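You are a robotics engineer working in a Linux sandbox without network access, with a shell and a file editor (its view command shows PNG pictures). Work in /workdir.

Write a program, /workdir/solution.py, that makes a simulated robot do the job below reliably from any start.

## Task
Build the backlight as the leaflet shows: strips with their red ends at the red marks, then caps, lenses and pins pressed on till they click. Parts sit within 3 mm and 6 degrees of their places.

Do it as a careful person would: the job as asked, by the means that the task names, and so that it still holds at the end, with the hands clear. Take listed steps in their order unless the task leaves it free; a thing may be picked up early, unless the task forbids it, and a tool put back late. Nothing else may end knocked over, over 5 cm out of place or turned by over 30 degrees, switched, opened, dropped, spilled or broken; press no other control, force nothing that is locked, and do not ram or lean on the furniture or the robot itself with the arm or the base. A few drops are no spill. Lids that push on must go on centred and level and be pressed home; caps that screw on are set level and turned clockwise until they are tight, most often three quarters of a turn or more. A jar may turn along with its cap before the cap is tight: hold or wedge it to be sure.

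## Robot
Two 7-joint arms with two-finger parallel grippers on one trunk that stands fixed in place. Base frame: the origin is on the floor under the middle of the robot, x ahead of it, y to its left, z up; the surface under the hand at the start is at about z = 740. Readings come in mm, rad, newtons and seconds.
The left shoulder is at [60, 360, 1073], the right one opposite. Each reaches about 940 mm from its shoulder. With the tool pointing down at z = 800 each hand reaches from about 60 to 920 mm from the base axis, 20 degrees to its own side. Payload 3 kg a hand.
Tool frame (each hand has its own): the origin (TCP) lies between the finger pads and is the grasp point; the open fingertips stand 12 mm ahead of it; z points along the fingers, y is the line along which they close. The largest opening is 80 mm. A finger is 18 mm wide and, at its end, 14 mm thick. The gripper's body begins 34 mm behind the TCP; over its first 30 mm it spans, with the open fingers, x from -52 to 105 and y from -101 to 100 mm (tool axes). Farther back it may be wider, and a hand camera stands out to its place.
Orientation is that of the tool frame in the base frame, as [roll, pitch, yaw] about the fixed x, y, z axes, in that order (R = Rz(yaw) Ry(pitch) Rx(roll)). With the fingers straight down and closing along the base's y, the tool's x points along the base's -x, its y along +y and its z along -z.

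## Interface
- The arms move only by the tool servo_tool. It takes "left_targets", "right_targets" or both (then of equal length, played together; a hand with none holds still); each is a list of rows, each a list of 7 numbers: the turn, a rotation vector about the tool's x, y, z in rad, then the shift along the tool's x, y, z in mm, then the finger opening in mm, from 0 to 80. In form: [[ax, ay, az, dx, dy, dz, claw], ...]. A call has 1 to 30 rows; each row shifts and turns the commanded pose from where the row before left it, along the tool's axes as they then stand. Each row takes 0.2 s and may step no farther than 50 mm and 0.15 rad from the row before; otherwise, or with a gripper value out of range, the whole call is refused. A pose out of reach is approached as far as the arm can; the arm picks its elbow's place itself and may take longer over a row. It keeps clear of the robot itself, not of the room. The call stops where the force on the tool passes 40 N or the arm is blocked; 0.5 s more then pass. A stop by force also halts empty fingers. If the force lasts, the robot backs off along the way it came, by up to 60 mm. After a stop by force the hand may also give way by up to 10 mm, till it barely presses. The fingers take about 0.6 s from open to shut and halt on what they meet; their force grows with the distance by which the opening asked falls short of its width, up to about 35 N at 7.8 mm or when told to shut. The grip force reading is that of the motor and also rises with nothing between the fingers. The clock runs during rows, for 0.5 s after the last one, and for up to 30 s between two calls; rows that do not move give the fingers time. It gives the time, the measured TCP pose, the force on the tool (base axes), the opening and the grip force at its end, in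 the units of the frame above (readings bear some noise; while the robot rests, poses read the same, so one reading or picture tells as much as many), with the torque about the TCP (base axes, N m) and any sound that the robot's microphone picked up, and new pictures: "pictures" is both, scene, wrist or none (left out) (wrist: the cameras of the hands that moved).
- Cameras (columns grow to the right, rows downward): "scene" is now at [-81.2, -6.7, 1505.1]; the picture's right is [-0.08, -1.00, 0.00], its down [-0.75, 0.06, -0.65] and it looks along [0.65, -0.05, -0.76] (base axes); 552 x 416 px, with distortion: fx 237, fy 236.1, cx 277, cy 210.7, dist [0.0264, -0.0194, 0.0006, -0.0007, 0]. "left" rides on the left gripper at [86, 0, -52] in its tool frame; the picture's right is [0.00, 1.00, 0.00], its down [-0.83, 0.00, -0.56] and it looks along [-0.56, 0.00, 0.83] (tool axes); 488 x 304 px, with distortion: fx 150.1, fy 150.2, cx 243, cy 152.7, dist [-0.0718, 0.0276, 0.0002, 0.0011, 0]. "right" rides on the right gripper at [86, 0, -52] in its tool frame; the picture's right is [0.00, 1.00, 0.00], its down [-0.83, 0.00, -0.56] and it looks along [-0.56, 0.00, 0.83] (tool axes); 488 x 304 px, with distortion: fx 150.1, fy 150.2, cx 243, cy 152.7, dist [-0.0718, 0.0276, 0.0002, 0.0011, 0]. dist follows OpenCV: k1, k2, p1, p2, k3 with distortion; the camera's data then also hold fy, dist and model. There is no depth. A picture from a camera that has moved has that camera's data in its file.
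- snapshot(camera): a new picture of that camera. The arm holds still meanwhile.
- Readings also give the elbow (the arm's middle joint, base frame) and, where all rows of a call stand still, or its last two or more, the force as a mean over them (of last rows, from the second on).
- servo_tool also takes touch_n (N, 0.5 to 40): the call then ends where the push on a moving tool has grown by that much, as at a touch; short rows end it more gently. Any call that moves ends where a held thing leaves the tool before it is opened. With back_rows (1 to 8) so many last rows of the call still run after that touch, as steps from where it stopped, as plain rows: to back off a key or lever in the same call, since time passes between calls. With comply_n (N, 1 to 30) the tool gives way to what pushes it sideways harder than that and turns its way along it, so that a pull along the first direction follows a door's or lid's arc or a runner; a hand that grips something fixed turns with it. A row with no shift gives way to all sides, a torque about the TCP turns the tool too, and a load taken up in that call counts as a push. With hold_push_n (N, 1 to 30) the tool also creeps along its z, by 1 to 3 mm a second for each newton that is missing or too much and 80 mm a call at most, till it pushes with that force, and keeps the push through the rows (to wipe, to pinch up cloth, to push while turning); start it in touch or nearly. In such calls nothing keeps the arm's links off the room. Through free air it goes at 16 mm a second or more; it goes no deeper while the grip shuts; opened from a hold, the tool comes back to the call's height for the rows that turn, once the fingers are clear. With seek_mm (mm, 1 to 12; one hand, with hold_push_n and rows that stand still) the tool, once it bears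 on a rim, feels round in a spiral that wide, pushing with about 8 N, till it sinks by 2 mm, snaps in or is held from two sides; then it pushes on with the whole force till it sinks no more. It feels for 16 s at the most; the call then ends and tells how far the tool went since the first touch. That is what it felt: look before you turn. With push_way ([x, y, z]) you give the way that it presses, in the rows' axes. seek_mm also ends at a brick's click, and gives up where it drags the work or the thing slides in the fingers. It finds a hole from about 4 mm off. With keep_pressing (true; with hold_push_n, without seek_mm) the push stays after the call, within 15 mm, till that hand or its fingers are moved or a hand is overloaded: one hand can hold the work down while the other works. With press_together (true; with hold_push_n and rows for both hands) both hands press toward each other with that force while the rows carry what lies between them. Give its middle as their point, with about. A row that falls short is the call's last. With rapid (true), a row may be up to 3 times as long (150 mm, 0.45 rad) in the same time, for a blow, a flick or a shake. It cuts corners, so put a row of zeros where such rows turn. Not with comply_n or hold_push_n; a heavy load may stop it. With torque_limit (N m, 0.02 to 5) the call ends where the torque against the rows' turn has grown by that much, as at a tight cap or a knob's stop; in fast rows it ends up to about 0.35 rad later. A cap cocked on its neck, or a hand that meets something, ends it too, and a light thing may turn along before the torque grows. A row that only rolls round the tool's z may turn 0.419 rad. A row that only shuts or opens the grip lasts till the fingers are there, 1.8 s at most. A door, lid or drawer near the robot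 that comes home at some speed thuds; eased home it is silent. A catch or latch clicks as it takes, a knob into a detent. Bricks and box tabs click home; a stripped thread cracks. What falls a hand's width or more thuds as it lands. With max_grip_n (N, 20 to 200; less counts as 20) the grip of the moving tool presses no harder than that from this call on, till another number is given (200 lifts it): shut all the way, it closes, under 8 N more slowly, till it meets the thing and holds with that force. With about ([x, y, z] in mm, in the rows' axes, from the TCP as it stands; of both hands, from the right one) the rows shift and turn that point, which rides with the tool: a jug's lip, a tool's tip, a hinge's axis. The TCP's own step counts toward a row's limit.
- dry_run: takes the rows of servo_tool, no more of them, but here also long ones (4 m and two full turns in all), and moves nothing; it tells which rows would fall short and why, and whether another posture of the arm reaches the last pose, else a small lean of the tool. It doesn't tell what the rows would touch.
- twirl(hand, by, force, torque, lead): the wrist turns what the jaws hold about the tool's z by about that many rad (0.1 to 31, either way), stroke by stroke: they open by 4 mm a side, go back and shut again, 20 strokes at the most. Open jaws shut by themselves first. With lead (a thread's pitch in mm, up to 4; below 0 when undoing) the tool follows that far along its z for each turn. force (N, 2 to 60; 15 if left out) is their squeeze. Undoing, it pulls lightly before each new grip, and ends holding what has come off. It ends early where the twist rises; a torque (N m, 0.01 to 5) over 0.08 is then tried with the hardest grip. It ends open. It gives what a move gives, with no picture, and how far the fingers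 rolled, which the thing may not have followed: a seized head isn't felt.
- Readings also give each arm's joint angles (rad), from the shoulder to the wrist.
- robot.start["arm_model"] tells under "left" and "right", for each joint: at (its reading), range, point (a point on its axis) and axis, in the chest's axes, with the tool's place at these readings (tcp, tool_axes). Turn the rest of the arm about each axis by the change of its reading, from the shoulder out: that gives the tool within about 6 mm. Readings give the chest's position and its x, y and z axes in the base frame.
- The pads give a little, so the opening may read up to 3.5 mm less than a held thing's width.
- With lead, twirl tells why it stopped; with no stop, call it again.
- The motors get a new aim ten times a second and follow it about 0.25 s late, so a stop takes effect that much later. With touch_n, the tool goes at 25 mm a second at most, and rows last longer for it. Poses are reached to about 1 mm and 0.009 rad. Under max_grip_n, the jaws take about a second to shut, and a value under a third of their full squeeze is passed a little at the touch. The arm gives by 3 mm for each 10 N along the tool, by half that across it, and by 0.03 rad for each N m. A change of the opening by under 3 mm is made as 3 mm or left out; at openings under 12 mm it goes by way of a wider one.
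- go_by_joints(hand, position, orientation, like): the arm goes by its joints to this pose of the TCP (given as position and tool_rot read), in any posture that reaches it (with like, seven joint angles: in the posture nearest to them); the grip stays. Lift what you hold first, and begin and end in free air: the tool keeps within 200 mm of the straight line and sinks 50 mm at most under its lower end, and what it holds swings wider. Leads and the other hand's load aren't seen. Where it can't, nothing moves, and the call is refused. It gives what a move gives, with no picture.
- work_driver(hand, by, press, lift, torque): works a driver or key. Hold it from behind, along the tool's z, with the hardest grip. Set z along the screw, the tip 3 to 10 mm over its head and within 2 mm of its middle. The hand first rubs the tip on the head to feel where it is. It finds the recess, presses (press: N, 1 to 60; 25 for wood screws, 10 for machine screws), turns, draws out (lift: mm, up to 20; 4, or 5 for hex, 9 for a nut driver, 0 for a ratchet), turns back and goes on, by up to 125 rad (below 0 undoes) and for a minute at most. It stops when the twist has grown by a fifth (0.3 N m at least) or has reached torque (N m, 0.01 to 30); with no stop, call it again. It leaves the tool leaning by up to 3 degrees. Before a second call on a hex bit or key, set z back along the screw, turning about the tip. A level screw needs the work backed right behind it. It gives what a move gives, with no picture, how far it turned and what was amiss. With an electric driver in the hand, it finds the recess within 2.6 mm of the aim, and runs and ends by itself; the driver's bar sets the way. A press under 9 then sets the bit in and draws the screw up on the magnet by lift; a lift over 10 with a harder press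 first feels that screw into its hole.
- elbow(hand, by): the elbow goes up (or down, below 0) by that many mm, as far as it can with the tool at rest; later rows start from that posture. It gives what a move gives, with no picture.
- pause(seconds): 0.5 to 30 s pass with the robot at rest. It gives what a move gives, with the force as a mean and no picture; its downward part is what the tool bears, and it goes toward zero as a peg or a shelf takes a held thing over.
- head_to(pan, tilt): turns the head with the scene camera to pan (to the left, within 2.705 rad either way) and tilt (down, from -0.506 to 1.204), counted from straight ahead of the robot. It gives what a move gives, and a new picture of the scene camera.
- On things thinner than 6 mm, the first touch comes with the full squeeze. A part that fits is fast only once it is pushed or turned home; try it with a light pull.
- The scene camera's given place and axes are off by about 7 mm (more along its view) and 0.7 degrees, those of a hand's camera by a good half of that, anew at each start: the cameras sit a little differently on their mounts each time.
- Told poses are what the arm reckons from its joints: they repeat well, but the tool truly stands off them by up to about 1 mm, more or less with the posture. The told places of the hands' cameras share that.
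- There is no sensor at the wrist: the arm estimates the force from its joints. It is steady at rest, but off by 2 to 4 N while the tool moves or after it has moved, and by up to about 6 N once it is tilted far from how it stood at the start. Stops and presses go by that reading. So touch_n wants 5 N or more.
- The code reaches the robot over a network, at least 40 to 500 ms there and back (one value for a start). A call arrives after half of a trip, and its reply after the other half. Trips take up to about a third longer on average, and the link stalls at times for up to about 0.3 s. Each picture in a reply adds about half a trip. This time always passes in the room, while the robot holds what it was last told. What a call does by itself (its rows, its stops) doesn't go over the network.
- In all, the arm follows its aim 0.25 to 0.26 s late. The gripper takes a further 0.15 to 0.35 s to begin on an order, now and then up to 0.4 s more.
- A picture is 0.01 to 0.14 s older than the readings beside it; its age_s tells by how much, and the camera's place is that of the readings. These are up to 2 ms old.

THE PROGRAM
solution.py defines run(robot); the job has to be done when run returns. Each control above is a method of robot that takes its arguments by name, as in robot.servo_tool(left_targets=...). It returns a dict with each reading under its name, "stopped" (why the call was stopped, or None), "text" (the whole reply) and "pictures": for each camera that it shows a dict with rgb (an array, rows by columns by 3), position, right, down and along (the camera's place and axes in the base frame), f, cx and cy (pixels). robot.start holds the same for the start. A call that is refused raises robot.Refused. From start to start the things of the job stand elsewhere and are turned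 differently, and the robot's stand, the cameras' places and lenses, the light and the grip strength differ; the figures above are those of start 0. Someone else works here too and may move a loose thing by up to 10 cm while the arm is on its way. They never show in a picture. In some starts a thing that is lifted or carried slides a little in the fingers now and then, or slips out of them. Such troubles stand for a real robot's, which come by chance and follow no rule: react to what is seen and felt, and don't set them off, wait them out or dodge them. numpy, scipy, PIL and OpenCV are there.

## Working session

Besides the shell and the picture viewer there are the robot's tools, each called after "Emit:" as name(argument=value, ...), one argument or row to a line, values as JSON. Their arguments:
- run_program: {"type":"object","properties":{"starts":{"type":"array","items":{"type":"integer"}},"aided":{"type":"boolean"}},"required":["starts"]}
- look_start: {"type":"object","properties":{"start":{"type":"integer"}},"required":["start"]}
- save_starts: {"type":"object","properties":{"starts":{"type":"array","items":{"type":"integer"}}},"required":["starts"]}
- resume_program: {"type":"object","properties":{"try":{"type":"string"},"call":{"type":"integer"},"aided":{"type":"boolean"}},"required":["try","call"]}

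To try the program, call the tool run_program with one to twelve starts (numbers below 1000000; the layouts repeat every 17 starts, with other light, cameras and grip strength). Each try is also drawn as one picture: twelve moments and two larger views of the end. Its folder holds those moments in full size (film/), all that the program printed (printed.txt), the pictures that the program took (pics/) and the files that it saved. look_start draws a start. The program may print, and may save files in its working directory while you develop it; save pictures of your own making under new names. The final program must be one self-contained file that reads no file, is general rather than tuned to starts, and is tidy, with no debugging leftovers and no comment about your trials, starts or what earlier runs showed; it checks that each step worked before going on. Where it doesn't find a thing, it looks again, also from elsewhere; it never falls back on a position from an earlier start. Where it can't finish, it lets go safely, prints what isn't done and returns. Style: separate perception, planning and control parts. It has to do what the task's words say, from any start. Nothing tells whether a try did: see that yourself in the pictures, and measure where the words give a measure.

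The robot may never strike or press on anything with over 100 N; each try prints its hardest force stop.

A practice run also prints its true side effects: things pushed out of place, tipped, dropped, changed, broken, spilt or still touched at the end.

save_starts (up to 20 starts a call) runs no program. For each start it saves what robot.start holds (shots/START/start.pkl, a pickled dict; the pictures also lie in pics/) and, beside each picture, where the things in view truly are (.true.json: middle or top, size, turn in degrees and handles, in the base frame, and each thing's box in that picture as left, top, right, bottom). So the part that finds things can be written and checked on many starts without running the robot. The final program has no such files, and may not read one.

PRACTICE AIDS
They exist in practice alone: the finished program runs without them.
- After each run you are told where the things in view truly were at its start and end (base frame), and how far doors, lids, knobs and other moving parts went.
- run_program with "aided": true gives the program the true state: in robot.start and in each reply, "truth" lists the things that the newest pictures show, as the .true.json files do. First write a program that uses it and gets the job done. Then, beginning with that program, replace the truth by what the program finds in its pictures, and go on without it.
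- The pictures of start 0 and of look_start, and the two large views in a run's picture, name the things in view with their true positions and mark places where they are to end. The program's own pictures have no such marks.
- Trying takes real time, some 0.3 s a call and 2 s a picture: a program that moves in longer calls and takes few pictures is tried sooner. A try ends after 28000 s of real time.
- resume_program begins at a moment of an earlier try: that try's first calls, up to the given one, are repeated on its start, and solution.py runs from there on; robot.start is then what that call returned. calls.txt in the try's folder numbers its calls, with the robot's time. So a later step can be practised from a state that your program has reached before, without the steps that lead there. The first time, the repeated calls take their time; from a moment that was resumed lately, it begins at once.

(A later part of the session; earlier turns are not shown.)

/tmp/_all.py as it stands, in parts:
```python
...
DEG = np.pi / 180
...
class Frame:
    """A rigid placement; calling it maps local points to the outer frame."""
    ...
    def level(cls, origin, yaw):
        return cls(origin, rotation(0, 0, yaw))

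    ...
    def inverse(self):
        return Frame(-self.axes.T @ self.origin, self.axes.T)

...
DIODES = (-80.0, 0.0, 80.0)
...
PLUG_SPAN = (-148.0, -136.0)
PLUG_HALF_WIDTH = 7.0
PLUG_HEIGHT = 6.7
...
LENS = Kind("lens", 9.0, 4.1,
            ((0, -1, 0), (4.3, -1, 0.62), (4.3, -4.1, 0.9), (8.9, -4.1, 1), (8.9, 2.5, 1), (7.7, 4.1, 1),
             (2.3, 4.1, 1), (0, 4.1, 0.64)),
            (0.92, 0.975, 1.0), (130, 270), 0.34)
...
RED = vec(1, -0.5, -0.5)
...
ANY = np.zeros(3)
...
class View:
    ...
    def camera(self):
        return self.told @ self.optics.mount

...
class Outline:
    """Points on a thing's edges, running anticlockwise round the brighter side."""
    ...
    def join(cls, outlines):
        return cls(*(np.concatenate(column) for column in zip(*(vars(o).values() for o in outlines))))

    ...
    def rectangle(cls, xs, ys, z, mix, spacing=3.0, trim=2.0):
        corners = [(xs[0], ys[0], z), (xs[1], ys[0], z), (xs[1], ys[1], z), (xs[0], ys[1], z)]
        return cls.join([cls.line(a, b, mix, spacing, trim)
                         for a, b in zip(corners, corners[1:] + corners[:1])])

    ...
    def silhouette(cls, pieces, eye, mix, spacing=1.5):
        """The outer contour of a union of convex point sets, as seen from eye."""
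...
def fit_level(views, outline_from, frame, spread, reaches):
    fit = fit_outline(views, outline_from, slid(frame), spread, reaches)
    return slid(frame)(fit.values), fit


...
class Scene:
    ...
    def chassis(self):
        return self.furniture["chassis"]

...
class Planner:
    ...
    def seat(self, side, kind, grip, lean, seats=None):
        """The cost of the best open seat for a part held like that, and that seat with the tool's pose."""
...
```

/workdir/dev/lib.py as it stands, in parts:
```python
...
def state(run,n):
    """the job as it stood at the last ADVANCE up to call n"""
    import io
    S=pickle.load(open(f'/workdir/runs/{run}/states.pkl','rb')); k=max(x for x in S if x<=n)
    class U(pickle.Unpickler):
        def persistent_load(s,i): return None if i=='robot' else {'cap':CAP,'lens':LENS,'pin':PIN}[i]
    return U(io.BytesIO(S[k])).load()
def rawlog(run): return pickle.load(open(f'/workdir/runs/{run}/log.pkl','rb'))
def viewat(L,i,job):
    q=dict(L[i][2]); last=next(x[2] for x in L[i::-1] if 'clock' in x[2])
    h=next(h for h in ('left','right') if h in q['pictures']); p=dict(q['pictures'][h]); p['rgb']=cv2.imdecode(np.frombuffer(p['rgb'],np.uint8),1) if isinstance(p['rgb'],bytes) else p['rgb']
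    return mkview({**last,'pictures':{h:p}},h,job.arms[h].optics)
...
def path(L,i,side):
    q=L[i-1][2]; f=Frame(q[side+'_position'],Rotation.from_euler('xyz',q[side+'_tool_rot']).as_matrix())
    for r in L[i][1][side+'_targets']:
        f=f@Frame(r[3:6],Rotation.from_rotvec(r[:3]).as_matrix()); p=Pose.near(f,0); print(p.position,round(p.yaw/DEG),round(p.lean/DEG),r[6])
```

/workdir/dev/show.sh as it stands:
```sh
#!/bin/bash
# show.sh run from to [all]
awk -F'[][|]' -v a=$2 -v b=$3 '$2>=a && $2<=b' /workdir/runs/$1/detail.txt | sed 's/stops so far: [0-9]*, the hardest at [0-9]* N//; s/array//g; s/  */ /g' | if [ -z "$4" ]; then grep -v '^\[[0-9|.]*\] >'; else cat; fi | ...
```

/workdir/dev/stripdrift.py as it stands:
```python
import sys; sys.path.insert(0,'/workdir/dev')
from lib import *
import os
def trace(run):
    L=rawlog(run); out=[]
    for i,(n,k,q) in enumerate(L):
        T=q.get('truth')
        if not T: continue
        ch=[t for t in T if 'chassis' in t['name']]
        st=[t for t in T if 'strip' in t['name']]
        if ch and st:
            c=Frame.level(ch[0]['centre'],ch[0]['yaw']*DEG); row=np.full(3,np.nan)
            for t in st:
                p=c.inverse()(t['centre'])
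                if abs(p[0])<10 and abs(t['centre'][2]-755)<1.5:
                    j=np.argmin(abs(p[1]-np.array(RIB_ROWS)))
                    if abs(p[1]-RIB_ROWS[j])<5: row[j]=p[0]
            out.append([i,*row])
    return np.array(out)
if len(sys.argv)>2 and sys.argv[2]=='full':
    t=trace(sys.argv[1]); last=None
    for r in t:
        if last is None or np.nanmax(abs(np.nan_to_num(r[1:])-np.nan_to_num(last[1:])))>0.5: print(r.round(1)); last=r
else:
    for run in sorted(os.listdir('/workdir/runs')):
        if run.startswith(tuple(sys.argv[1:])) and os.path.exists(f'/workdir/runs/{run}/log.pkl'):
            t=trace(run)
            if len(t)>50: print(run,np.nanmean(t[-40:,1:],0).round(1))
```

```bash
cd /workdir; cat src/b1_view.py; sed -n 1,135p src/c3_planner.py | tail -95
```

```text
# =============================================================================
# Perception: pictures and outline fitting
# =============================================================================

# Colour mixes in which the inside of an outline is brighter than its outside.
BRIGHT = vec(1, 1, 1) / 3
DARK = -BRIGHT
PALE = vec(1, 0, 0)
RED = vec(1, -0.5, -0.5)
BLUE = vec(-0.5, -0.5, 1)
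YELLOW = vec(0.5, 0.5, -1)
NOT_GREEN = vec(2, -1.8, 0)
# Stands for an outline whose inside may differ from its outside in any way.
ANY = np.zeros(3)

TABLE_COLOUR = vec(70, 105, 97)


def colour_test(reds, blues, greens=(0, 999)):
    """A test for colours whose red and blue, as shares of green, and whose green lie in those ranges."""
    def test(rgb):
        red, green, blue = np.moveaxis(rgb + 2, -1, 0)
        return ((reds[0] * green < red) & (red < reds[1] * green) & (blues[0] * green < blue)
                & (blue < blues[1] * green) & (greens[0] < green) & (green < greens[1]))
    return test


is_table = colour_test((0.5, 0.79), (0.8, 1.06), (35, 170))
is_neutral = colour_test((0.82, 1.12), (0.8, 1.15), (62, 999))
is_pale = colour_test((0.82, 1.12), (0.78, 1.15), (125, 999))
is_beige = colour_test((0.95, 1.15), (0.72, 0.94), (50, 999))
is_black = colour_test((0.8, 1.3), (0.9, 1.4), (0, 66))
is_wood = colour_test((1.08, 1.7), (0.35, 0.86))
is_blue = colour_test((0, 1.0), (1.35, 99), (20, 999))
is_red = colour_test((1.9, 99), (0.6, 2.0), (15, 999))


@dataclass
class Optics:
    """What has been learnt about one camera: its mount error and colour cast."""
    mount: Frame = field(default_factory=Frame)
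    gain: np.ndarray = field(default_factory=lambda: np.ones(3))
    calibrated: bool = False

    @property
    def doubt(self):
        """How far off the gripper may seem to be."""
        return 1.0 if self.calibrated else 5.0


class View:
    """One picture of a hand camera, with the tool's pose and the points of its load at that moment."""

    def __init__(self, picture, optics, tool, opening, load=()):
        self.rgb = np.asarray(picture["rgb"], np.float32)
        self.optics, self.tool = optics, tool
        self.gripper_boxes = [*finger_boxes(opening), PALM_BOX]
        self.load_boxes = [(load.min(0), load.max(0))] if len(load) else []
        left, _, right = np.linalg.svd(
            np.array([picture["right"], picture["down"], picture["along"]], float).T)
        self.told = Frame(picture["position"], left @ right)
        self.focal = vec(picture["f"], picture.get("fy", picture["f"]))
        self.centre = vec(picture["cx"], picture["cy"])
        self.distortion = np.asarray(picture.get("dist", np.zeros(5)), float)
        self.backdrop = None

    @property
    def camera(self):
        return self.told @ self.optics.mount

    @property
    def of_load(self):
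        """The same view for looking at the load instead of past it."""
        view = copy.copy(self)
        view.load_boxes = []
        return view

    def project(self, points):
        local = self.camera.inverse()(points)
        depth = np.maximum(local[..., 2], 1.0)
        x, y = local[..., 0] / depth, local[..., 1] / depth
        k1, k2, p1, p2, k3 = self.distortion
        r2 = x * x + y * y
        bulge = 1 + r2 * (k1 + r2 * (k2 + r2 * k3))
        bent = np.stack([x * bulge + 2 * p1 * x * y + p2 * (r2 + 2 * x * x),
                         y * bulge + p1 * (r2 + 2 * y * y) + 2 * p2 * x * y], -1)
        return np.clip(bent * self.focal + self.centre, -1e4, 1e4)

    def sees(self, points, border=3):
        """Which points lie in the picture and are not behind the gripper or its load."""
        pixels = self.project(points)
        size = vec(*self.rgb.shape[1::-1])
        seen = ((pixels > border) & (pixels < size - 1 - border)).all(-1)
        to_tool = self.tool.inverse()
        eye = to_tool(self.camera.origin)
        step = 1 / (to_tool(np.asarray(points, float)[seen]) - eye + 1e-9)
        free = np.ones(len(step), bool)
        for low, high in self.gripper_boxes + self.load_boxes:
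            a = (low - self.optics.doubt - eye) * step
            b = (high + self.optics.doubt - eye) * step
            enter, leave = np.minimum(a, b).max(-1), np.maximum(a, b).min(-1)
            free &= (enter > leave) | (enter > 1) | (leave < 0)
        seen[seen] = free
        return seen

    def shows(self, part):
        return self.sees(part.centre + ring(12, 0, 6)).all() and unit(self.camera.origin - part.centre)[2] > 0.5

    def overlooks(self, part, ground):
        """Whether the line of sight to a part is steep enough and passes over all that stands before it."""
        ray = unit(self.camera.origin - part.centre)
        return ray[2] > 0.3 and ground.clears(part.centre + np.arange(8, 60, 2)[:, None] * ray, 0, 1.5)

    @property
    def rays(self):
        """The direction of every pixel."""
        height, width, _ = self.rgb.shape
        flat = (grid(range(width), range(height))[..., :2] - self.centre) / self.focal
        flat = cv2.undistortPoints(flat.reshape(-1, 1, 2), np.eye(3), self.distortion).reshape(height, width, 2)
        return unit(np.dstack([flat, np.ones((height, width))]) @ self.camera.axes.T)

    def at_height(self, rays, height):
        eye = self.camera.origin
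        return eye + rays * (height - eye[2]) / np.minimum(rays[..., 2:], -0.01)

    def blobs(self, test, rays, allowed=True):
        """The mean ray and the number of pixels of each region that passes a colour test."""
        mask = test(self.rgb * self.optics.gain) & allowed & (rays[..., 2] < -0.45)
        count, labels = cv2.connectedComponents(mask.astype(np.uint8))
        sums = np.stack([np.bincount(labels[mask], rays[mask][:, k], count) for k in range(3)], -1)
        return list(zip(unit(sums), np.bincount(labels[mask], minlength=count)))[1:]

    def colours_at(self, pixels):
        pixels = pixels.astype(np.float32)
        return self.optics.gain.astype(np.float32) * cv2.remap(
            self.rgb, pixels[..., 0], pixels[..., 1], cv2.INTER_LINEAR,
            borderMode=cv2.BORDER_REPLICATE)

    def colours(self, points):
        """The colours of those points that can be seen."""
        points = np.asarray(points, float).reshape(-1, 3)
        points = points[self.sees(points)]
        return self.colours_at(self.project(points)[None])[0] if len(points) else np.zeros((0, 3))

    def find_edges(self, points, outline, axes, reach):
        """Searches across an outline for the steepest fall in its colour mix.

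        Returns which points are visible, at which an edge was found, the
        outward normals in the picture and the edge's offsets along them.
        """
        pixels = self.project(points)
        along = unit(self.project(points + 0.1 * outline.tangents @ axes.T) - pixels)
        normals = np.stack([-along[:, 1], along[:, 0]], -1)
        steps = np.arange(-reach - 2, reach + 2.01, 0.25)
        colours = self.colours_at(pixels[:, None] + steps[:, None] * normals[:, None])
        falls = -4 * gaussian_filter1d(colours, 2.2, axis=1, order=1)
        fall = np.where(outline.mixes.any(1)[:, None], np.einsum("nsc,nc->ns", falls, outline.mixes),
                        np.hypot(falls @ BRIGHT * 0.7, falls @ YELLOW * 1.5))
        inner = fall[:, 8:-8]
        peaks = (inner >= fall[:, 7:-9]) & (inner >= fall[:, 9:-7])
        favour = 1 - 0.4 * (steps[8:-8] / reach) ** 2
        best = np.where(peaks, inner * favour, -1).argmax(1)
        index = np.arange(len(points))
        before, peak, after = (fall[index, best + k] for k in (7, 8, 9))
        offsets = steps[best + 8] + 0.125 * (before - after) / np.minimum(before - 2 * peak + after, -1e-6)
        visible = self.sees(points)
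        return visible, visible & peaks[index, best] & (peak > 4.0), normals, offsets


@dataclass
class Outline:
    """Points on a thing's edges, running anticlockwise round the brighter side."""
    points: np.ndarray
    tangents: np.ndarray
    mixes: np.ndarray

    @classmethod
    def of(cls, points, tangents, mix):
        return cls(points, unit(tangents), np.tile(mix, (len(points), 1)))

    @classmethod
    def join(cls, outlines):
        return cls(*(np.concatenate(column) for column in zip(*(vars(o).values() for o in outlines))))

    @classmethod
    def line(cls, start, end, mix, spacing=3.0, trim=0.0):
        start, end = vec(*start), vec(*end)
        length = np.linalg.norm(end - start)
        shares = np.linspace(trim, length - trim, max(2, round((length - 2 * trim) / spacing) + 1)) / length
        return cls.of(start + shares[:, None] * (end - start), np.tile(end - start, (len(shares), 1)), mix)

    @classmethod
    def rectangle(cls, xs, ys, z, mix, spacing=3.0, trim=2.0):
        corners = [(xs[0], ys[0], z), (xs[1], ys[0], z), (xs[1], ys[1], z), (xs[0], ys[1], z)]
        return cls.join([cls.line(a, b, mix, spacing, trim)
                         for a, b in zip(corners, corners[1:] + corners[:1])])

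    @classmethod
    def circle(cls, centre, radius, mix, count=16):
        spokes = ring(1.0, 0.0, count)
        return cls.of(vec(*centre) + radius * spokes, np.cross(UP, spokes), mix)

    @classmethod
    def silhouette(cls, pieces, eye, mix, spacing=1.5):
        """The outer contour of a union of convex point sets, as seen from eye."""
        ahead = unit(np.concatenate(pieces).mean(0) - eye)
        right = unit(np.cross(ahead, vec(0.36, 0.48, 0.8) if abs(ahead[2]) < 0.4 else vec(1, 0, 0)))
        basis = np.stack([right, np.cross(right, ahead)], -1)

        def flat(points):
            return (100 * (points - eye) @ basis / ((points - eye) @ ahead)[:, None]).astype(np.float32)

        hulls = [piece[cv2.convexHull(flat(piece), returnPoints=False)[:, 0]] for piece in pieces]
        outlines = []
        for hull in hulls:
            loop = np.vstack([hull, hull[:1]])
            run = np.concatenate([[0], np.linalg.norm(np.diff(flat(loop), axis=0), axis=1).cumsum()])
            at = np.arange(0.01, run[-1], spacing)
            side = np.searchsorted(run, at) - 1
            sides = loop[side + 1] - loop[side]
            points = loop[side] + sides * ((at - run[side]) / (run[side + 1] - run[side]))[:, None]
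            keep = np.ones(len(points), bool)
            for other in hulls:
                if other is not hull:
                    polygon = flat(other)
                    keep &= [cv2.pointPolygonTest(polygon, p.tolist(), True) < -0.7 for p in flat(points)]
            outlines.append(cls.of(points[keep], sides[keep], mix))
        return cls.join(outlines)

    def where(self, keep):
        return Outline(*(column[keep] for column in vars(self).values()))


@dataclass
class Fit:
    values: np.ndarray
    support: float
    count: int


def fit_outline(views, outline_from, place, spread, reaches, start=None):
    """Moves a model until its outline lies on the edges in all the views.

    outline_from(eye) gives the outline for an eye in the model's frame, and
    place(values, view) the model's frame.  spread is how far each value is
    expected to lie from zero, reaches the search widths in pixels.  The
    result's support is the share of the visible outline that lies on an edge.
    """
    spread = np.asarray(spread, float)
    values = np.zeros(len(spread)) if start is None else np.array(start, float)
    hits = shown = 0
    for reach in reaches:
        slopes, misses, mixes, shown = [], [], [], 0
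        for view in views:
            frame = place(values, view)
            outline = outline_from(frame.inverse()(view.camera.origin))
            if not len(outline.points):
                continue
            visible, found, normals, offsets = view.find_edges(frame(outline.points), outline, frame.axes, reach)
            points = outline.points[found]
            base = view.project(frame(points))
            moved = [view.project(place(values + 0.01 * step, view)(points)) for step in np.diag(spread)]
            slopes.append(100 * np.einsum("knc,nc->nk", np.array(moved) - base, normals[found]))
            misses.append(offsets[found])
            mixes.append(outline.mixes[found])
            shown += visible.sum()
        if sum(map(len, misses)) < 6:
            return Fit(values, 0.0, 0)
        misses = np.concatenate(misses)
        # Blur makes bright things look a little larger; allow for it in each colour mix.
        groups = np.unique(np.concatenate(mixes), axis=0, return_inverse=True)[1].ravel()
        slopes = np.hstack([np.concatenate(slopes), 0.25 * np.eye(groups.max() + 1)[groups]])
        pull = np.zeros(slopes.shape[1])
        pull[:len(spread)] = values / spread
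        step = np.zeros(slopes.shape[1])
        for scale in np.geomspace(reach, max(0.35, reach / 6), 5):
            weights = 1 / (1 + ((misses - slopes @ step) / scale) ** 2) / 0.5 ** 2
            weighted = slopes.T * weights
            step = np.linalg.solve(weighted @ slopes + np.eye(len(step)), weighted @ misses - pull)
        values = values + step[:len(spread)] * spread
        hits = int((abs(misses - slopes @ step) < 0.7).sum())
    return Fit(values, hits / max(shown, 1), hits)
        return Pose.placing(grip, target, self.arms[side].reach.wound(target, yaw), lean)

    def _effort(self, side, pose, opening, width=None):
        reach = self.arms[side].reach
        strain = reach.strain(pose)
        across = (-reach.mirror * pose.frame([(0, 0, 0), (0, 0, -250)])[:, 1]).max()
        trespass = max(0.0, across - 120) / 100 + max(0.0, across - 280) / 20
        return strain + trespass + crowding(self.relief, pose, opening, width) if np.isfinite(strain) else strain

    # Ways and views

    def route(self, side, goal, load):
        """A safe way from where an arm stands to the goal, with load's points in its hand, or None."""
        arm = self.arms[side]
        points = np.vstack([BODY_POINTS, finger_points(round(arm.opening))[::3], load])

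        def lifted(pose):
            return pose.raised(max(0.0, self.scene.table + self.TRAVEL_HEIGHT - pose.frame(points)[:, 2].min()))

        def safe(way):
            steps = [step for a, b in zip(way, way[1:]) for step in a.steps_to(b, 15, 0.1)]
            return all(arm.reach.strain(step, 1) < np.inf and self.relief.clears(step.frame(points), 6, 1.5)
                       for step in steps)

        ends = [lifted(arm.pose), lifted(goal)]
        for radii, leaning, rise in itertools.product(((900,), (640,), (540, 500), (450,)), (1, 0), (0, 70, 160)):
            first, last = (arm.reach.within(end, *radii).raised(rise) for end in ends)
            vias = [first, lifted(replace(first, lean=leaning * first.lean)),
                    lifted(replace(last, lean=leaning * last.lean)), last]
            way = [ends[0], *vias, ends[1]]
            if safe(way):
                return way + [goal]
        return None

    def parking(self, side):
        """Where an arm is out of the other one's way."""
        return Pose(self.PARKING * (1, self.arms[side].reach.mirror, 1) + self.scene.table * UP, 0.0)

    def stations(self, side, turn):
        """Poses that overlook an arm's half of the table; each turn has other ones."""
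        mirror = self.arms[side].reach.mirror
        shift, yaw = (55 * heading(2.4 * turn), 25 * DEG * np.sin(2 * turn)) if turn else (np.zeros(3), 0.0)
        poses = [self._pose(side, CAMERA, vec(x, mirror * y, self.scene.table + 280) + shift, mirror * yaw, -18 * DEG)
                 for x, y in self.STATIONS]
        choices = [[self.arms[side].reach.within(pose, radius) for radius in (900, 680, 640, 600)] for pose in poses]
        usable = [[pose for pose in choice if self._effort(side, pose, 40) < np.inf] for choice in choices]
        return [choice[0] for choice in usable if choice]

    def look(self, side, target, distance, slant=0.0, yaws=YAWS):
        """The cost and the pose of a clear view of a point, from about that distance and angle off the vertical."""
        def ray(yaw, off):
            return heading(yaw) * np.sin(slant + off) - UP * np.cos(slant + off)

        def pose(yaw, off, aside, length):
            return self._pose(side, CAMERA, target - length * ray(yaw, off), yaw, slant + off + aside - CAMERA_TILT)

        def further_cost(choice):
            sight_line = target - np.arange(22, choice[3], 3)[:, None] * ray(*choice[:2])
            return self._effort(side, pose(*choice).raised(-12), 40) if self.relief.clears(sight_line, 3, 0) else np.inf

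        candidates = [(self._turn_cost(side, self.arms[side].reach.wound(target, yaw)) + abs(off) / 8
                       + abs(aside - 12) / 20 + further * 4, (yaw, off * DEG, aside * DEG, distance * (1 + further)))
                      for yaw in yaws for off in (0, -12, 12, 24, 36) for aside in (0, 12, 24)
                      for further in (0, 0.2, 0.5)]
        cost, choice = cheapest(candidates, further_cost)
        return cost, choice and pose(*choice)

    def calibration_looks(self, side):
        """Views of the chassis from several sides and distances."""
        chassis, reach = self.scene.chassis, self.arms[side].reach
        looks = [self.look(side, chassis((x, 0, FLOOR_HEIGHT)), distance, slant * DEG,
                           reach.outward(chassis.origin) + (reach.mirror * turn + vec(0, -15, 15)) * DEG)
                 for x, distance, slant, turn in ((0, 270, 4, 0), (-70, 170, 0, 45), (-70, 150, 24, 0),
                                                  (40, 170, 0, -30), (-60, 170, 0, -90))]
        return [pose for _, pose in looks if pose]

    def bench(self, near, room=45):
        """Free places on the table, each with a cost for its distance and for being close to the edge."""
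        places = self.scene.bare_table * (1, 1, 0) + self.scene.table * UP
        places = places[self.relief.under(places, room) < self.scene.table + 1]
        return [(apart(place, near) / 120 + max(0, 120 - self.scene.inland(place)) / 40, place) for place in places]

    def probe(self, side):
        """A pose in which the shut fingertips would just touch a free place on the table, or None."""
        reach = self.arms[side].reach
        poses = [(cost, Pose(place + FINGER_TIP * UP, reach.outward(place)))
                 for cost, place in self.bench(self.scene.chassis.origin, 60)]
        return cheapest(poses, lambda pose: self._effort(side, pose.raised(1), 0))[1]

    # Strips

    @staticmethod
    def _strip_grips():
        """The cost of each way of holding a strip, with its frame in the tool's, its width and the bite it lacks."""
        for turn, lean in itertools.product(vec(0, 180, 90, -90) * DEG, vec(0, -10, 10, -20, 20) * DEG):
```

```bash
cd /workdir; cat > /tmp/t.py <<'E'
import sys; sys.path.insert(0,'/workdir/dev')
from lib import *
import re
def shift(view,chassis,seat):
    def outline(eye):
        return Outline.join([Outline.rectangle(PLUG_SPAN, (-PLUG_HALF_WIDTH, PLUG_HALF_WIDTH), PLUG_HEIGHT, RED, 2)])
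    def lenses(eye):
        return Outline.join([Outline.silhouette([LENS.drum+(x,0,LENS.half_height)],eye,ANY,spacing=1.5) for x in DIODES])
    out=[]
    for o in (outline,lenses,lambda e: Outline.join([outline(e),lenses(e)])):
        f,fit=fit_level([view],o,chassis@Frame(seat.point),(3,1,0.3,0.002),(5,4,3,2))
        out.append(f'{fit.values[0]:5.1f}({fit.support:.1f},{fit.count:3d})' if fit.count else '      -       ')
    return ' '.join(out)
for run in sys.argv[1:]:
    D=open(f'/workdir/runs/{run}/detail.txt').read()
    n18=int(re.findall(r'\[(\d+)\|[\d.]+\] SEATED 18',D)[-1]); L=rawlog(run); job=state(run,10000)
    calls=[int(x) for x in re.findall(r'\[(\d+)\|[\d.]+\]   chassis \(',D) if int(x)>=n18]
    pos=re.findall(r'\[(\d+)\|[\d.]+\]   chassis \(array\(\[([^\]]*)\]\), (\S+)\)',D)
    for c,p,y in pos:
        if int(c)<n18: continue
        ch=Frame.level([float(x) for x in p.split(',')],float(y)*DEG); v=viewat(L,int(c),job)
        print(run,c,ch.inverse()(v.camera.origin).round(),' | '.join(shift(v,ch,s) for s in job.scene.seats[:3]))
E
python3 /tmp/t.py 026_start110 020_start68 021_start78 026_start131 026_start134 2>&1 | cut -c4-200
```

```text
_start110 449 [-61. -29. 218.]   3.6(1.0, 22)   2.2(0.9, 48)   2.8(0.8, 62) |  -0.1(1.0, 22)  -0.4(0.8, 32)  -0.3(0.9, 53) |  -0.1(1.0, 22)  -0.4(0.7, 37)  -0.3(0.7, 52)
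_start110 450 [ 65.   4. 217.]       -          1.9(0.8, 30)   1.9(0.8, 30) |       -          0.1(0.8, 44)   0.1(0.8, 44) |  -0.2(1.0, 11)  -1.1(0.8, 42)  -0.8(0.8, 49)
_start110 486 [ 53.  53. 101.]   2.6(0.8, 18)   2.8(0.9, 48)   2.7(0.9, 64) |       -         -0.0(0.8, 74)  -0.0(0.8, 77) |       -         -0.2(0.7, 54)  -0.2(0.7, 54)
_start110 530 [-28. 112. 100.]   2.1(0.9,  9)   2.4(0.9, 14)   2.4(0.8, 22) |  -0.2(0.9, 20)   0.2(0.6, 37)   0.0(0.8, 60) |  -0.4(1.0, 22)   0.2(0.8, 79)   0.1(0.8,100)
_start110 555 [-31.  12. 217.]   2.8(1.0, 22)   2.4(0.8, 45)   2.7(0.8, 65) |  -0.2(1.0, 22)  -0.4(0.8, 44)  -0.3(0.8, 67) |  -0.1(1.0, 22)  -0.4(0.8, 45)  -0.3(0.8, 64)
_start68 848 [-63. -32. 215.]  -0.5(1.0, 22)  -0.9(0.8, 42)  -0.7(0.8, 64) |   3.2(1.0, 22)   2.3(0.9, 37)   2.8(0.8, 52) |  -0.4(1.0, 22)  -0.9(0.7, 35)  -0.6(0.8, 56)
_start68 851 [ 64.  -2. 217.]       -         -1.3(0.7, 40)  -1.3(0.7, 40) |       -          2.3(0.7, 38)   2.3(0.7, 38) |       -         -0.9(0.8, 30)  -0.9(0.8, 30)
_start68 857 [45. 54. 97.]  -1.3(1.0, 22)  -0.2(0.8, 45)  -0.3(0.9, 67) |       -          3.0(0.8, 81)   3.0(0.8, 81) |       -         -0.1(0.9, 78)  -0.1(0.9, 78)
_start68 882 [-36. 116.  97.]  -0.4(1.0, 21)   0.4(1.0, 16)  -0.1(0.9, 36) |   3.1(1.0, 22)   3.0(0.7, 39)   2.7(0.8, 63) |  -0.4(1.0, 22)   0.1(0.8, 80)  -0.0(0.8, 99)
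_start68 892 [-31.  16. 214.]  -0.2(1.0, 22)  -0.3(0.8, 32)  -0.2(0.8, 50) |   2.7(1.0, 22)   2.5(0.8, 47)   2.6(0.8, 67) |  -0.1(1.0, 22)  -0.4(0.6, 37)  -0.2(0.7, 58)
_start78 327 [-67. -29. 221.]  -2.9(1.0, 22)  -2.6(0.8, 43)  -2.7(0.8, 64) |  -0.3(1.0, 22)   0.1(0.7, 40)  -0.1(0.8, 63) |  -0.0(1.0, 22)  -0.0(0.6, 22)   0.1(0.8, 45)
_start78 328 [ 60.  32. 220.]  -2.3(1.0, 22)  -2.5(0.7, 22)  -2.5(0.8, 44) |  -0.5(1.0, 22)   0.1(0.8, 44)  -0.0(0.8, 63) |  -0.2(1.0, 22)  -0.2(0.8, 41)  -0.1(0.8, 63)
_start78 343 [ 19.  56. 101.]       -         -2.9(0.7, 38)  -3.0(0.7, 41) |       -         -0.3(0.8, 74)  -0.3(0.8, 74) |       -          0.2(0.9, 76)   0.2(0.9, 76)
_start78 372 [-41. -58. 102.]       -         -2.2(0.6, 57)  -2.3(0.7, 68) |  -1.2(1.0, 21)   0.4(0.8, 73)   0.2(0.8, 93) |  -0.7(0.8, 18)   1.2(0.7, 39)   0.6(0.8, 58)
_start78 384 [-30.  14. 218.]  -2.7(1.0, 22)  -2.9(0.6, 34)  -2.8(0.7, 55) |  -0.0(1.0, 22)   0.1(0.8, 45)   0.1(0.8, 66) |  -0.6(1.0, 22)   0.2(0.7, 40)  -0.1(0.9, 66)
_start131 431 [-63. -29. 215.]  -2.4(1.0, 22)  -2.4(0.7, 40)  -2.4(0.8, 62) |   0.3(1.0, 22)   0.7(0.7, 41)   0.5(0.8, 62) |   0.2(1.0, 22)   0.3(0.8, 33)   0.3(0.9, 55)
_start131 432 [  1.  31. 215.]       -         -2.8(0.7, 37)  -2.8(0.7, 37) |  -0.1(1.0, 22)   0.8(0.8, 48)   0.5(0.8, 66) |   0.3(1.0, 22)   0.2(0.7, 39)   0.3(0.8, 61)
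_start131 464 [56. 52. 98.]  -3.8(0.9, 20)  -2.9(0.9, 48)  -2.9(0.9, 66) |  -1.2(0.9,  8)   0.0(0.8, 78)   0.0(0.8, 84) |       -          0.1(0.8, 57)   0.1(0.8, 57)
_start131 503 [-56. -52.  97.]       -          0.5(0.4, 29)   0.5(0.4, 29) |  -0.4(1.0, 22)   0.1(0.7, 71)  -0.2(0.7, 85) |  -0.2(1.0, 21)   0.4(0.9, 46)   0.1(0.8, 63)
_start131 535 [-31.  16. 213.]  -2.2(1.0, 22)  -2.5(0.7, 38)  -2.4(0.7, 55) |  -0.1(1.0, 22)  -0.2(0.7, 43)  -0.1(0.8, 64) |  -0.0(1.0, 22)   0.1(0.8, 49)   0.0(0.9, 69)
_start134 357 [-62. -28. 220.]   0.0(1.0, 22)   0.1(0.7, 37)   0.1(0.8, 59) |   0.3(1.0, 22)   0.5(0.8, 42)   0.4(0.9, 65) |  -0.1(1.0, 22)   0.0(0.7, 38)  -0.0(0.8, 60)
_start134 384 [-43. -57. 102.]  -0.9(0.9, 15)   0.2(0.8, 68)   0.2(0.7, 69) |  -1.0(1.0, 22)   0.3(0.8, 79)   0.2(0.8, 92) |  -1.3(0.9, 20)   0.2(0.8, 42)  -0.1(0.8, 64)
_start134 413 [ 41.  57. 100.]  -1.5(0.9, 19)   0.3(0.8, 42)   0.0(0.8, 58) |       -          0.4(0.7, 64)   0.4(0.7, 64) |       -          0.0(0.9, 74)   0.0(0.9, 74)
_start134 439 [-29.  18. 218.]   0.1(1.0, 21)   0.2(0.7, 40)   0.1(0.8, 62) |  -0.0(1.0, 22)   0.9(0.7, 42)   0.4(0.8, 60) |  -0.2(1.0, 22)   0.4(0.8, 44)   0.1(0.8, 65)
```

```bash
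cd /workdir; cat > /tmp/t.py <<'E'
import sys; sys.path.insert(0,'/workdir/dev')
from lib import *
import re,os
from multiprocessing import Pool
def outline(eye):
    return Outline.join([Outline.rectangle(PLUG_SPAN, (-PLUG_HALF_WIDTH, PLUG_HALF_WIDTH), PLUG_HEIGHT, RED, 2)]+[Outline.silhouette([LENS.drum+(x,0,LENS.half_height)],eye,ANY,spacing=1.5) for x in DIODES])
def one(run):
  try:
    D=open(f'/workdir/runs/{run}/detail.txt').read()
    n20=int(re.findall(r'\[(\d+)\|[\d.]+\] SEATED 20',D)[-1]); L=rawlog(run); job=state(run,10000)
    pos=re.findall(r'\[(\d+)\|[\d.]+\]   chassis \(array\(\[([^\]]*)\]\), (\S+)\)',D)
    c,p,y=pos[-1]
    ch=Frame.level([float(x) for x in p.split(',')],float(y)*DEG); v=viewat(L,int(c),job)
    fits=[fit_level([v],outline,ch@Frame(s.point),(3,1,0.3,0.002),(5,4,3,2))[1] for s in job.scene.seats[:3]]
    return f'{run[:3]}_{run[9:]} '+' '.join(f'{f.values[0]:.1f}/{f.values[1]:.1f}' + (f'({f.support:.1f},{f.count})' if f.support<.65 or f.count<35 else '') for f in fits)
  except Exception as e: return None
runs=[r for r in sorted(os.listdir('/workdir/runs')) if r[:3] in('019','020','021','022','026')]
with Pool(4) as p: print('; '.join(x for x in p.map(one,runs) if x))
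E
python3 /tmp/t.py; nproc
```

```text
019_54 -0.3/-0.7 -0.1/-0.8 -0.0/0.3; 019_67 0.1/-0.7 0.4/-0.3 -0.4/-0.5; 020_52 0.2/0.3 0.0/0.0 -0.4/0.0; 020_53 0.2/0.0 0.4/0.5 0.4/0.7; 020_55 0.1/0.1 -0.3/0.1 -0.8/-0.3; 020_57 -0.3/-0.3 0.1/0.1 -0.2/-0.2; 020_58 0.4/-0.6 0.4/-0.5 -0.0/0.2; 020_59 -0.1/-0.1 -0.4/0.3 -0.4/-0.0; 020_61 0.4/-0.3 0.2/-0.1 0.1/-0.2; 020_63 -0.0/0.1 0.2/-0.3 0.1/0.1; 020_64 -0.3/-0.3 -0.6/0.0 0.3/-0.7; 020_65 0.6/-0.4 0.3/0.3 0.1/-0.4; 020_66 -0.4/-0.4 -0.3/-0.1 0.1/-0.1; 020_68 -0.2/-0.3 2.6/0.2 -0.2/0.1; 021_70 0.2/-0.0 -0.4/0.5 0.1/0.1; 021_78 -2.8/0.2 0.1/-0.4 -0.1/-0.3; 022_71 -0.6/-0.6 -0.1/-0.2 -0.0/-0.1; 022_72 -0.5/-0.2 -0.3/-0.1 -0.6/-0.2; 022_74 0.3/-0.7 0.2/-0.1 0.4/-0.2; 022_75 0.2/-0.0 -0.3/0.3 -0.0/-0.3; 022_76 0.2/-0.0 0.2/-0.0 0.3/0.2; 022_77 -0.5/-0.4 0.2/-0.2 0.1/-0.3; 022_80 0.1/-0.0 0.3/-0.4 0.2/0.4; 022_81 0.1/-0.4 0.2/-0.7 -0.3/-0.2; 022_82 0.5/-0.2 -0.2/-0.3 0.4/0.2; 022_83 -0.1/-0.4 0.3/-0.0 0.3/-0.1; 022_84 0.1/-0.4 -0.6/-0.2 0.0/-0.3; 022_86 0.0/-0.1 0.4/0.2 -0.0/0.1; 026_110 2.7/-0.6 -0.3/0.3 -0.3/0.5; 026_131 -2.4/-0.4 -0.1/-0.0 0.0/-0.1; 026_134 0.1/-0.1 0.4/-0.4 0.1/-0.2; 026_139 -0.5/-0.6 -0.3/-0.2 0.0/-0.4; 026_52 0.3/0.2 -0.3/-0.3 -0.3/0.2; 026_63 0.3/-0.5 -0.0/-0.4 0.3/0.3; 026_65 -0.1/-0.3 0.2/-0.2 -0.2/0.1; 026_71 -0.3/-0.3 -0.2/0.3 -0.0/-0.3; 026_77 0.3/0.1 -0.3/0.2 0.0/-0.1; 026_80 0.0/-0.1 -0.0/-0.0 0.0/0.3; 026_84 -0.5/-0.9 0.0/-0.2 -0.3/-0.2; 026_86 -0.4/-0.7 0.3/-0.1 0.3/0.1
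2
```

```bash
cd /workdir; for r in 021_start78 026_start131 020_start68; do python3 dev/stripdrift.py $r full | tr -s ' ' | tr '\n' ' '; echo; echo; done; sed -n 1,200p dev/harness.py; cat dev/mk.sh
```

```text
[ 0. nan nan nan] [85. 0.5 1.3 0.9] [110. -0.9 0. -0.5] [124. 0.5 0.9 0.4] [135. -0.9 0. -0.5] [150. 0. 0. -0.5] [177. 0. 0. -1.3] [178. 0. 0.9 -0.5] [192. 0. 0.9 0.4] [200. 0. 0. -0.5] [205. 0. 0. 0.4] [224. 0. 0.9 0.4] [226. 0. 0. 0.4] [234. -2.8 0.9 0.6] [240. -3.3 0. 1. ] [241. -2.2 0. -0. ] [262. -1.3 0.9 0.9] [263. -2.7 0.9 0.9] [270. -2.7 0. -0. ] [373. -2.2 0.9 -0.5] [381. -2.2 0. -0.5] 

[ 0. nan nan nan] [107. 0.5 0. 1.1] [120. 0.5 0. 0.1] [166. 0.6 0. 0.7] [204. 0.6 0.6 0.4] [218. 0.6 0. 0.7] [237. 0.3 0.9 0.7] [271. -2.6 0. -0.6] [288. -2.6 0.9 0.4] [303. -1.6 0.9 0.4] [314. -2.2 0. -0.6] [377. -1.6 0.9 0.4] [378. -2.6 0. -0.6] [423. -2.6 0.9 0.4] [465. -2.6 0. -0.6] [520. -1.3 0. 0.7] 

[ 0. nan nan nan] [37. nan nan 0.7] [59. 0.5 0. 0.7] [60. -0.7 0. 0.7] [148. -0.7 1. 0.4] [158. 0.3 1. 0.4] [184. 0.8 1. 0.4] [192. 0.3 0.7 0.4] [205. 1.8 3.2 0.4] [213. 0.8 3.2 0.4] [214. 1.8 3.2 0.4] [281. 1.5 3.2 -0.3] [297. 0.5 3.2 -0.3] [353. 0.5 3.2 0.7] [537. 0.8 3.2 -0.3] [570. 0.8 2.2 -0.3] [590. 0.8 3.2 -0.3] [838. -0.4 3.2 -1.2] [844. 0.5 2.9 -0.5] [845. -0.4 2.9 -1.5] [858. 0.5 2.9 -0.5] [883. 0.3 1.9 -0.5] 



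# ---- development harness (not part of the final program) ----
import pickle as _pickle, traceback as _tb, time as _time, os as _os
np.set_printoptions(precision=2, suppress=True, linewidth=170)
import sys as _sys, types as _types
def _expose():
    m=_types.ModuleType('solmod'); _sys.modules['solmod']=m
    for k,v in list(globals().items()):
        if isinstance(v,type) and v.__module__ in (__name__,'solmod') or isinstance(v,_types.FunctionType) and v.__module__==__name__:
            v.__module__='solmod'; setattr(m,k,v)
class Recorder:
    def __init__(s, robot, verbose=True):
        s._r=robot; s.start={'arm_model':_pickle.load(open('/workdir/shots/0/start.pkl','rb'))['arm_model'],**robot.start}; s.Refused=robot.Refused; s.log=[]; s.n=0; s.verbose=verbose; s.truth=robot.start.get('truth'); s.t0=_time.time(); s.last=robot.start
        s._keep('start',{},robot.start)
    def _keep(s,name,k,r):
        q={a:b for a,b in r.items() if a!='pictures'}
        q['pictures']={c:{**p,'rgb':cv2.imencode('.png',np.asarray(p['rgb']))[1].tobytes()} for c,p in (r.get('pictures') or {}).items()}
        s.log.append((name,k,q))
    def __getattr__(s,name):
        f=getattr(s._r,name)
        def call(**k):
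            r=f(**k); s.n+=1; s._keep(name,k,r)
            if r.get('truth'): s.truth=r['truth']
            if 'clock' in r: s.last=r
            extra=[l for l in r['text'].split('\n') if l and not l.startswith(('left_','right_','chest','head','clock','picture','stops so far','left joints allow','right joints allow'))]
            if s.verbose or [l for l in extra if 'changed by as much' not in l and l!='heard: snap']:
                hs=[h for h in ('left','right') if h+'_targets' in k or k.get('hand')==h]
                o={a:b for a,b in k.items() if not a.endswith('_targets')}
                (s.__dict__.get('say') or print)(f'      >',name if name!='servo_tool' else '',*[f"{h[0].upper()}{len(k.get(h+'_targets',[]))} {r[h+'_position']} F{r[h+'_contact_force']} op{r[h+'_opening']}/{r[h+'_grasp_force']}" for h in hs if h+'_position' in r],o or '',' | '.join(extra).replace('the force on the tool changed by as much as was asked; the commanded pose now lies on the row\'s line, as far along as the tool got','TOUCH'))
            return r
        return call
    def save(s):
        _pickle.dump(s.log,open('log.pkl','wb'))
        print('wall',round(_time.time()-s.t0),'calls',s.n)
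def run(robot):
    _expose(); rec=Recorder(robot)
    try: experiment(rec)
    except Exception: print(_tb.format_exc())
    finally: rec.save()
#!/bin/bash
# mk.sh [experiment files...] : builds solution.py with the harness
cd /workdir; cat src/*.py dev/harness.py "$@" > solution.py; python3 -m py_compile solution.py && echo built
```

```bash
cd /workdir; W=170 dev/show.sh 021_start78 222 240; echo; W=170 dev/show.sh 026_start131 258 272; echo;  W=170 dev/show.sh 020_start68 196 206; grep -n "ADVANCE pin" runs/021_start78/detail.txt runs/026_start131/detail.txt runs/026_start110/detail.txt | head -20;  grep -n "SEATED 18" runs/021_start78/detail.txt
```

```text
[225|432.4] PRESS 27 3/1@1.7 7/2@1.6 10/2@1.6 13/4@1.5 16/3@1.5 20/6@1.4 22/5@1.4 24/4@0.4! xy [-0.2 -0.4] op 16.4
[228|436.2] SEATED 13
[228|436.2] ADVANCE lens
[229|439.4] INSPECT left lens[631.5 343.1 756.2] t0 y0 q0.99 T lens d[ 1.5 -0.1 -0.2] t0 y168.0
[230|441.9] examine 2 lens[631.5 343.2 756.2] t0 y0 q0.97 q [0.99, 0.95] T lens d[ 1.5 -0.2 -0.2] t0 y168.0
[231|444.4] lower left (631,343,765.7 y0 l0) over 0.2 xy [-0.2 -0.5] yaw 0.02 F [-1.5 -1.7 0.5] CLICK
[232|445.6] grip 16.4 [-0.2 0. 9.7] seating
[233|448.8] chassis (([653.7, 38.4, 740.2]), -26.81)
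[234|451.0] lower left (627,-15,767.0 y-45 l0) over 1.0 xy [-0.5 0.8] yaw -0.18 F [ 0.6 -1.9 0.3] touch 
[239|454.8] PRESS 27 3/1@0.4 6/1@0.1 9/1@-0.1 13/2@-0.6 15/3@-0.9! xy [-0.2 0.7] op 16.4

[262|571.6] PRESS 27 7/3@0.6 11/5@0.6 14/3@0.6 18/5@0.5 21/4@0.3 24/4@0.0 28/4@-0.1 xy [0.3 0. ] op 16.3
[265|575.8] SEATED 13
[265|575.8] ADVANCE lens
[266|579.8] INSPECT left lens[759.7 325.5 756.1] t0 y0 q0.99 T lens d[ 0.3 0.5 -0.1] t0 y-8.0
[267|582.8] examine 2 lens[759.7 325.6 756.3] t0 y0 q0.98 q [0.99, 0.97] T lens d[ 0.3 0.4 -0.3] t0 y-8.0
[268|585.5] lower left (760,326,765.8 y75 l0) over -0.3 xy [ 0.7 -0.1] yaw 0.09 F [ 2.4 -1. 1.2] CLICK
[269|587.1] grip 16.7 [0.1 0. 9.2] seating
[270|591.7] chassis (([584.2, -2.8, 740.7]), -18.93)
[271|594.2] lower left (641,-86,767.0 y-30 l0) over 1.0 xy [-0.5 0.6] yaw -0.23 F [ 1.2 -0.5 -1.4] touch 

[196|420.9] PRESS 27 6/3@0.6 10/4@0.6 14/6@0.6 16/5@-0.3! xy [ 0.1 -1. ] op 16.6
[199|424.9] SEATED 11
[199|424.9] ADVANCE lens
[200|428.3] INSPECT left lens[700.3 228.8 756.6] t0 y0 q0.99 T lens d[ 0.7 -0.8 -0.6] t0 y-90.0
[201|431.5] examine 2 lens[700.2 228.7 756.4] t0 y0 q0.97 q [0.99, 0.95] T lens d[ 0.8 -0.7 -0.4] t0 y-90.0
[202|434.3] lower left (700,229,765.9 y45 l0) over 0.3 xy [-0.6 0.1] yaw -0.1 F [-0.6 0.5 0.2] CLICK
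[203|435.7] grip 16.8 [-0.4 0. 9.8] seating
[204|438.6] chassis (([562.8, -32.6, 740.5]), 17.11)
[205|440.9] lower left (639,-9,767.3 y45 l0) over 0.4 xy [0.7 0.2] yaw -0.22 F [-0.4 1.4 1.9] 
runs/021_start78/detail.txt:214:[328|615.8] ADVANCE pin
runs/021_start78/detail.txt:222:[338|644.3] ADVANCE pin
runs/021_start78/detail.txt:232:[356|670.3] ADVANCE pin
runs/021_start78/detail.txt:240:[366|698.2] ADVANCE pin
runs/026_start131/detail.txt:286:[432|979.7] ADVANCE pin
runs/026_start131/detail.txt:294:[446|1020.3] ADVANCE pin
runs/026_start131/detail.txt:303:[459|1063.5] ADVANCE pin
runs/026_start131/detail.txt:313:[476|1091.9] ADVANCE pin
runs/026_start131/detail.txt:321:[486|1123.0] ADVANCE pin
runs/026_start131/detail.txt:330:[497|1157.6] ADVANCE pin
runs/026_start110/detail.txt:332:[450|1036.5] ADVANCE pin
runs/026_start110/detail.txt:341:[465|1094.2] ADVANCE pin
runs/026_start110/detail.txt:351:[481|1140.2] ADVANCE pin
runs/026_start110/detail.txt:360:[496|1167.0] ADVANCE pin
runs/026_start110/detail.txt:372:[510|1205.7] ADVANCE pin
runs/026_start110/detail.txt:383:[523|1241.3] ADVANCE pin
211:[326|610.8] SEATED 18
```

```bash
cd /workdir; cp -r src bak/src_026; python3 - <<'E'
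import sys; sys.path.insert(0,'/workdir/dev')
from ed import *
print(open('/workdir/dev/ed.py').read())
E
diff <(cat bak/src_022/d_arm.py) src/d_arm.py | head -80; cat src/c2_relief.py
```

```text
def _p(p): return '/workdir/'+(p if '/' in p else 'src/'+p)
def sub(p,a,b,n=1):
    p=_p(p); s=open(p).read(); assert s.count(a)==n,(p,a,s.count(a)); open(p,'w').write(s.replace(a,b))
def between(p,a,b,new):
    p=_p(p); s=open(p).read(); i=s.index(a); j=s.index(b,i) if b else len(s); open(p,'w').write(s[:i]+new+s[j:])

12c12
< TROUBLES = (Setback, ValueError, cv2.error)
---
> TROUBLES = (Setback, ValueError, LookupError, cv2.error)
19,20c19,21
<     It has found the way in once force has sunk it to entry above the place,
<     or by give below a touch close to that.  push then presses it home.
---
>     It has to come down within slack of where it is aimed.  It has found the
>     way in once force has sunk it to entry above the place, or by give below
>     a touch close to that.  push then presses it home.
24a26
>     slack: float = np.inf
31c33
< ON_SEAT = {CAP: Fitting(3.0, 13, 1.2, push=27), LENS: Fitting(2.2, 13, 1.2, push=27),
---
> ON_SEAT = {CAP: Fitting(3.0, 13, 1.2, push=27), LENS: Fitting(2.2, 13, 1.2, slack=0.7, push=27),
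220a223,231
>     def land(self, goal, slack):
>         """Lowers the load onto the goal, and once more if it comes down too far aside; returns what lower does."""
>         height = self.lower(goal, beyond=1)
>         miss = (self.tool.origin - goal.position) * (1, 1, 0)
>         if self.clicked or np.linalg.norm(miss) < slack:
>             return height
>         self.rise(6)
>         return self.lower(goal.moved(-0.6 * miss), beyond=1)
> 
226c237
<             touch = min(self.lower(goal, beyond=1), fitting.entry + 2)
---
>             touch = min(self.land(goal, fitting.slack), fitting.entry + 2)


def skin(low, high, spacing):
    """Points on the surface of a box."""
    axes = [np.linspace(a, b, int(np.ceil((b - a) / spacing)) + 1) for a, b in zip(low, high)]
    points = np.stack(np.meshgrid(*axes), -1).reshape(-1, 3)
    return points[((points == low) | (points == high)).any(1)]


@functools.lru_cache
def finger_points(opening):
    return np.vstack([skin(low, high, 2.0 if high[2] > 0 else 4.0) for low, high in finger_boxes(opening)])


BODY_POINTS = np.vstack(
    [skin(*PALM_BOX, 7.0), skin((-52, -22, -70), (-32, 22, -44.5), 6.0)]
    + [np.linspace((x, -23, z), (x, 23, z), 8) for a, b in zip(CAMERA_PROFILE, CAMERA_PROFILE[1:])
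       for x, z in np.linspace(a, b, 6)]
    + [ring(62, z, 24) for z in range(-100, -300, -20)])


def tip_height(grip, lean):
    """How far the lowest corner of the fingertips lies above a point of the tool."""
    return (grip[2] - FINGER_TIP) * np.cos(lean) + grip[0] * np.sin(lean) - FINGER_HALF_WIDTH * abs(np.sin(lean))


def pad_margin(points):
    """How far inside the pads' rim points of the tool lie."""
    return np.minimum(FINGER_HALF_WIDTH - abs(points[:, 0]), FINGER_TIP - points[:, 2])


def crowding(relief, pose, opening, width=None):
    """0 where the gripper has plenty of room, more where it has less, infinite where it would touch.

    With width, the fingers must also be free to shut that far.
    """
    tool = pose.frame
    body = tool(BODY_POINTS)
    below = relief.under(body, 7)
    if (body[:, 2] - below >= np.where(below > relief.table + 1, 5, 2)).all() and (
            width is None or relief.clears(tool(finger_points(width + 2)), 0, 0.4)):
        fingers = tool(finger_points(opening))
        for penalty, room in ((0.0, 5), (1.0, 3), (2.5, 2), (5.0, 1)):
            if relief.clears(fingers, room, 0.4):
                return penalty
    return np.inf


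def cheapest(candidates, further_cost):
    """The best of some (cost, item) pairs, where further_cost(item) is slow and never negative."""
    best = (np.inf, None)
    for cost, item in sorted(candidates, key=lambda pair: pair[0]):
        if cost >= best[0]:
            break
        best = min(best, (cost + further_cost(item), item), key=lambda pair: pair[0])
    return best
```

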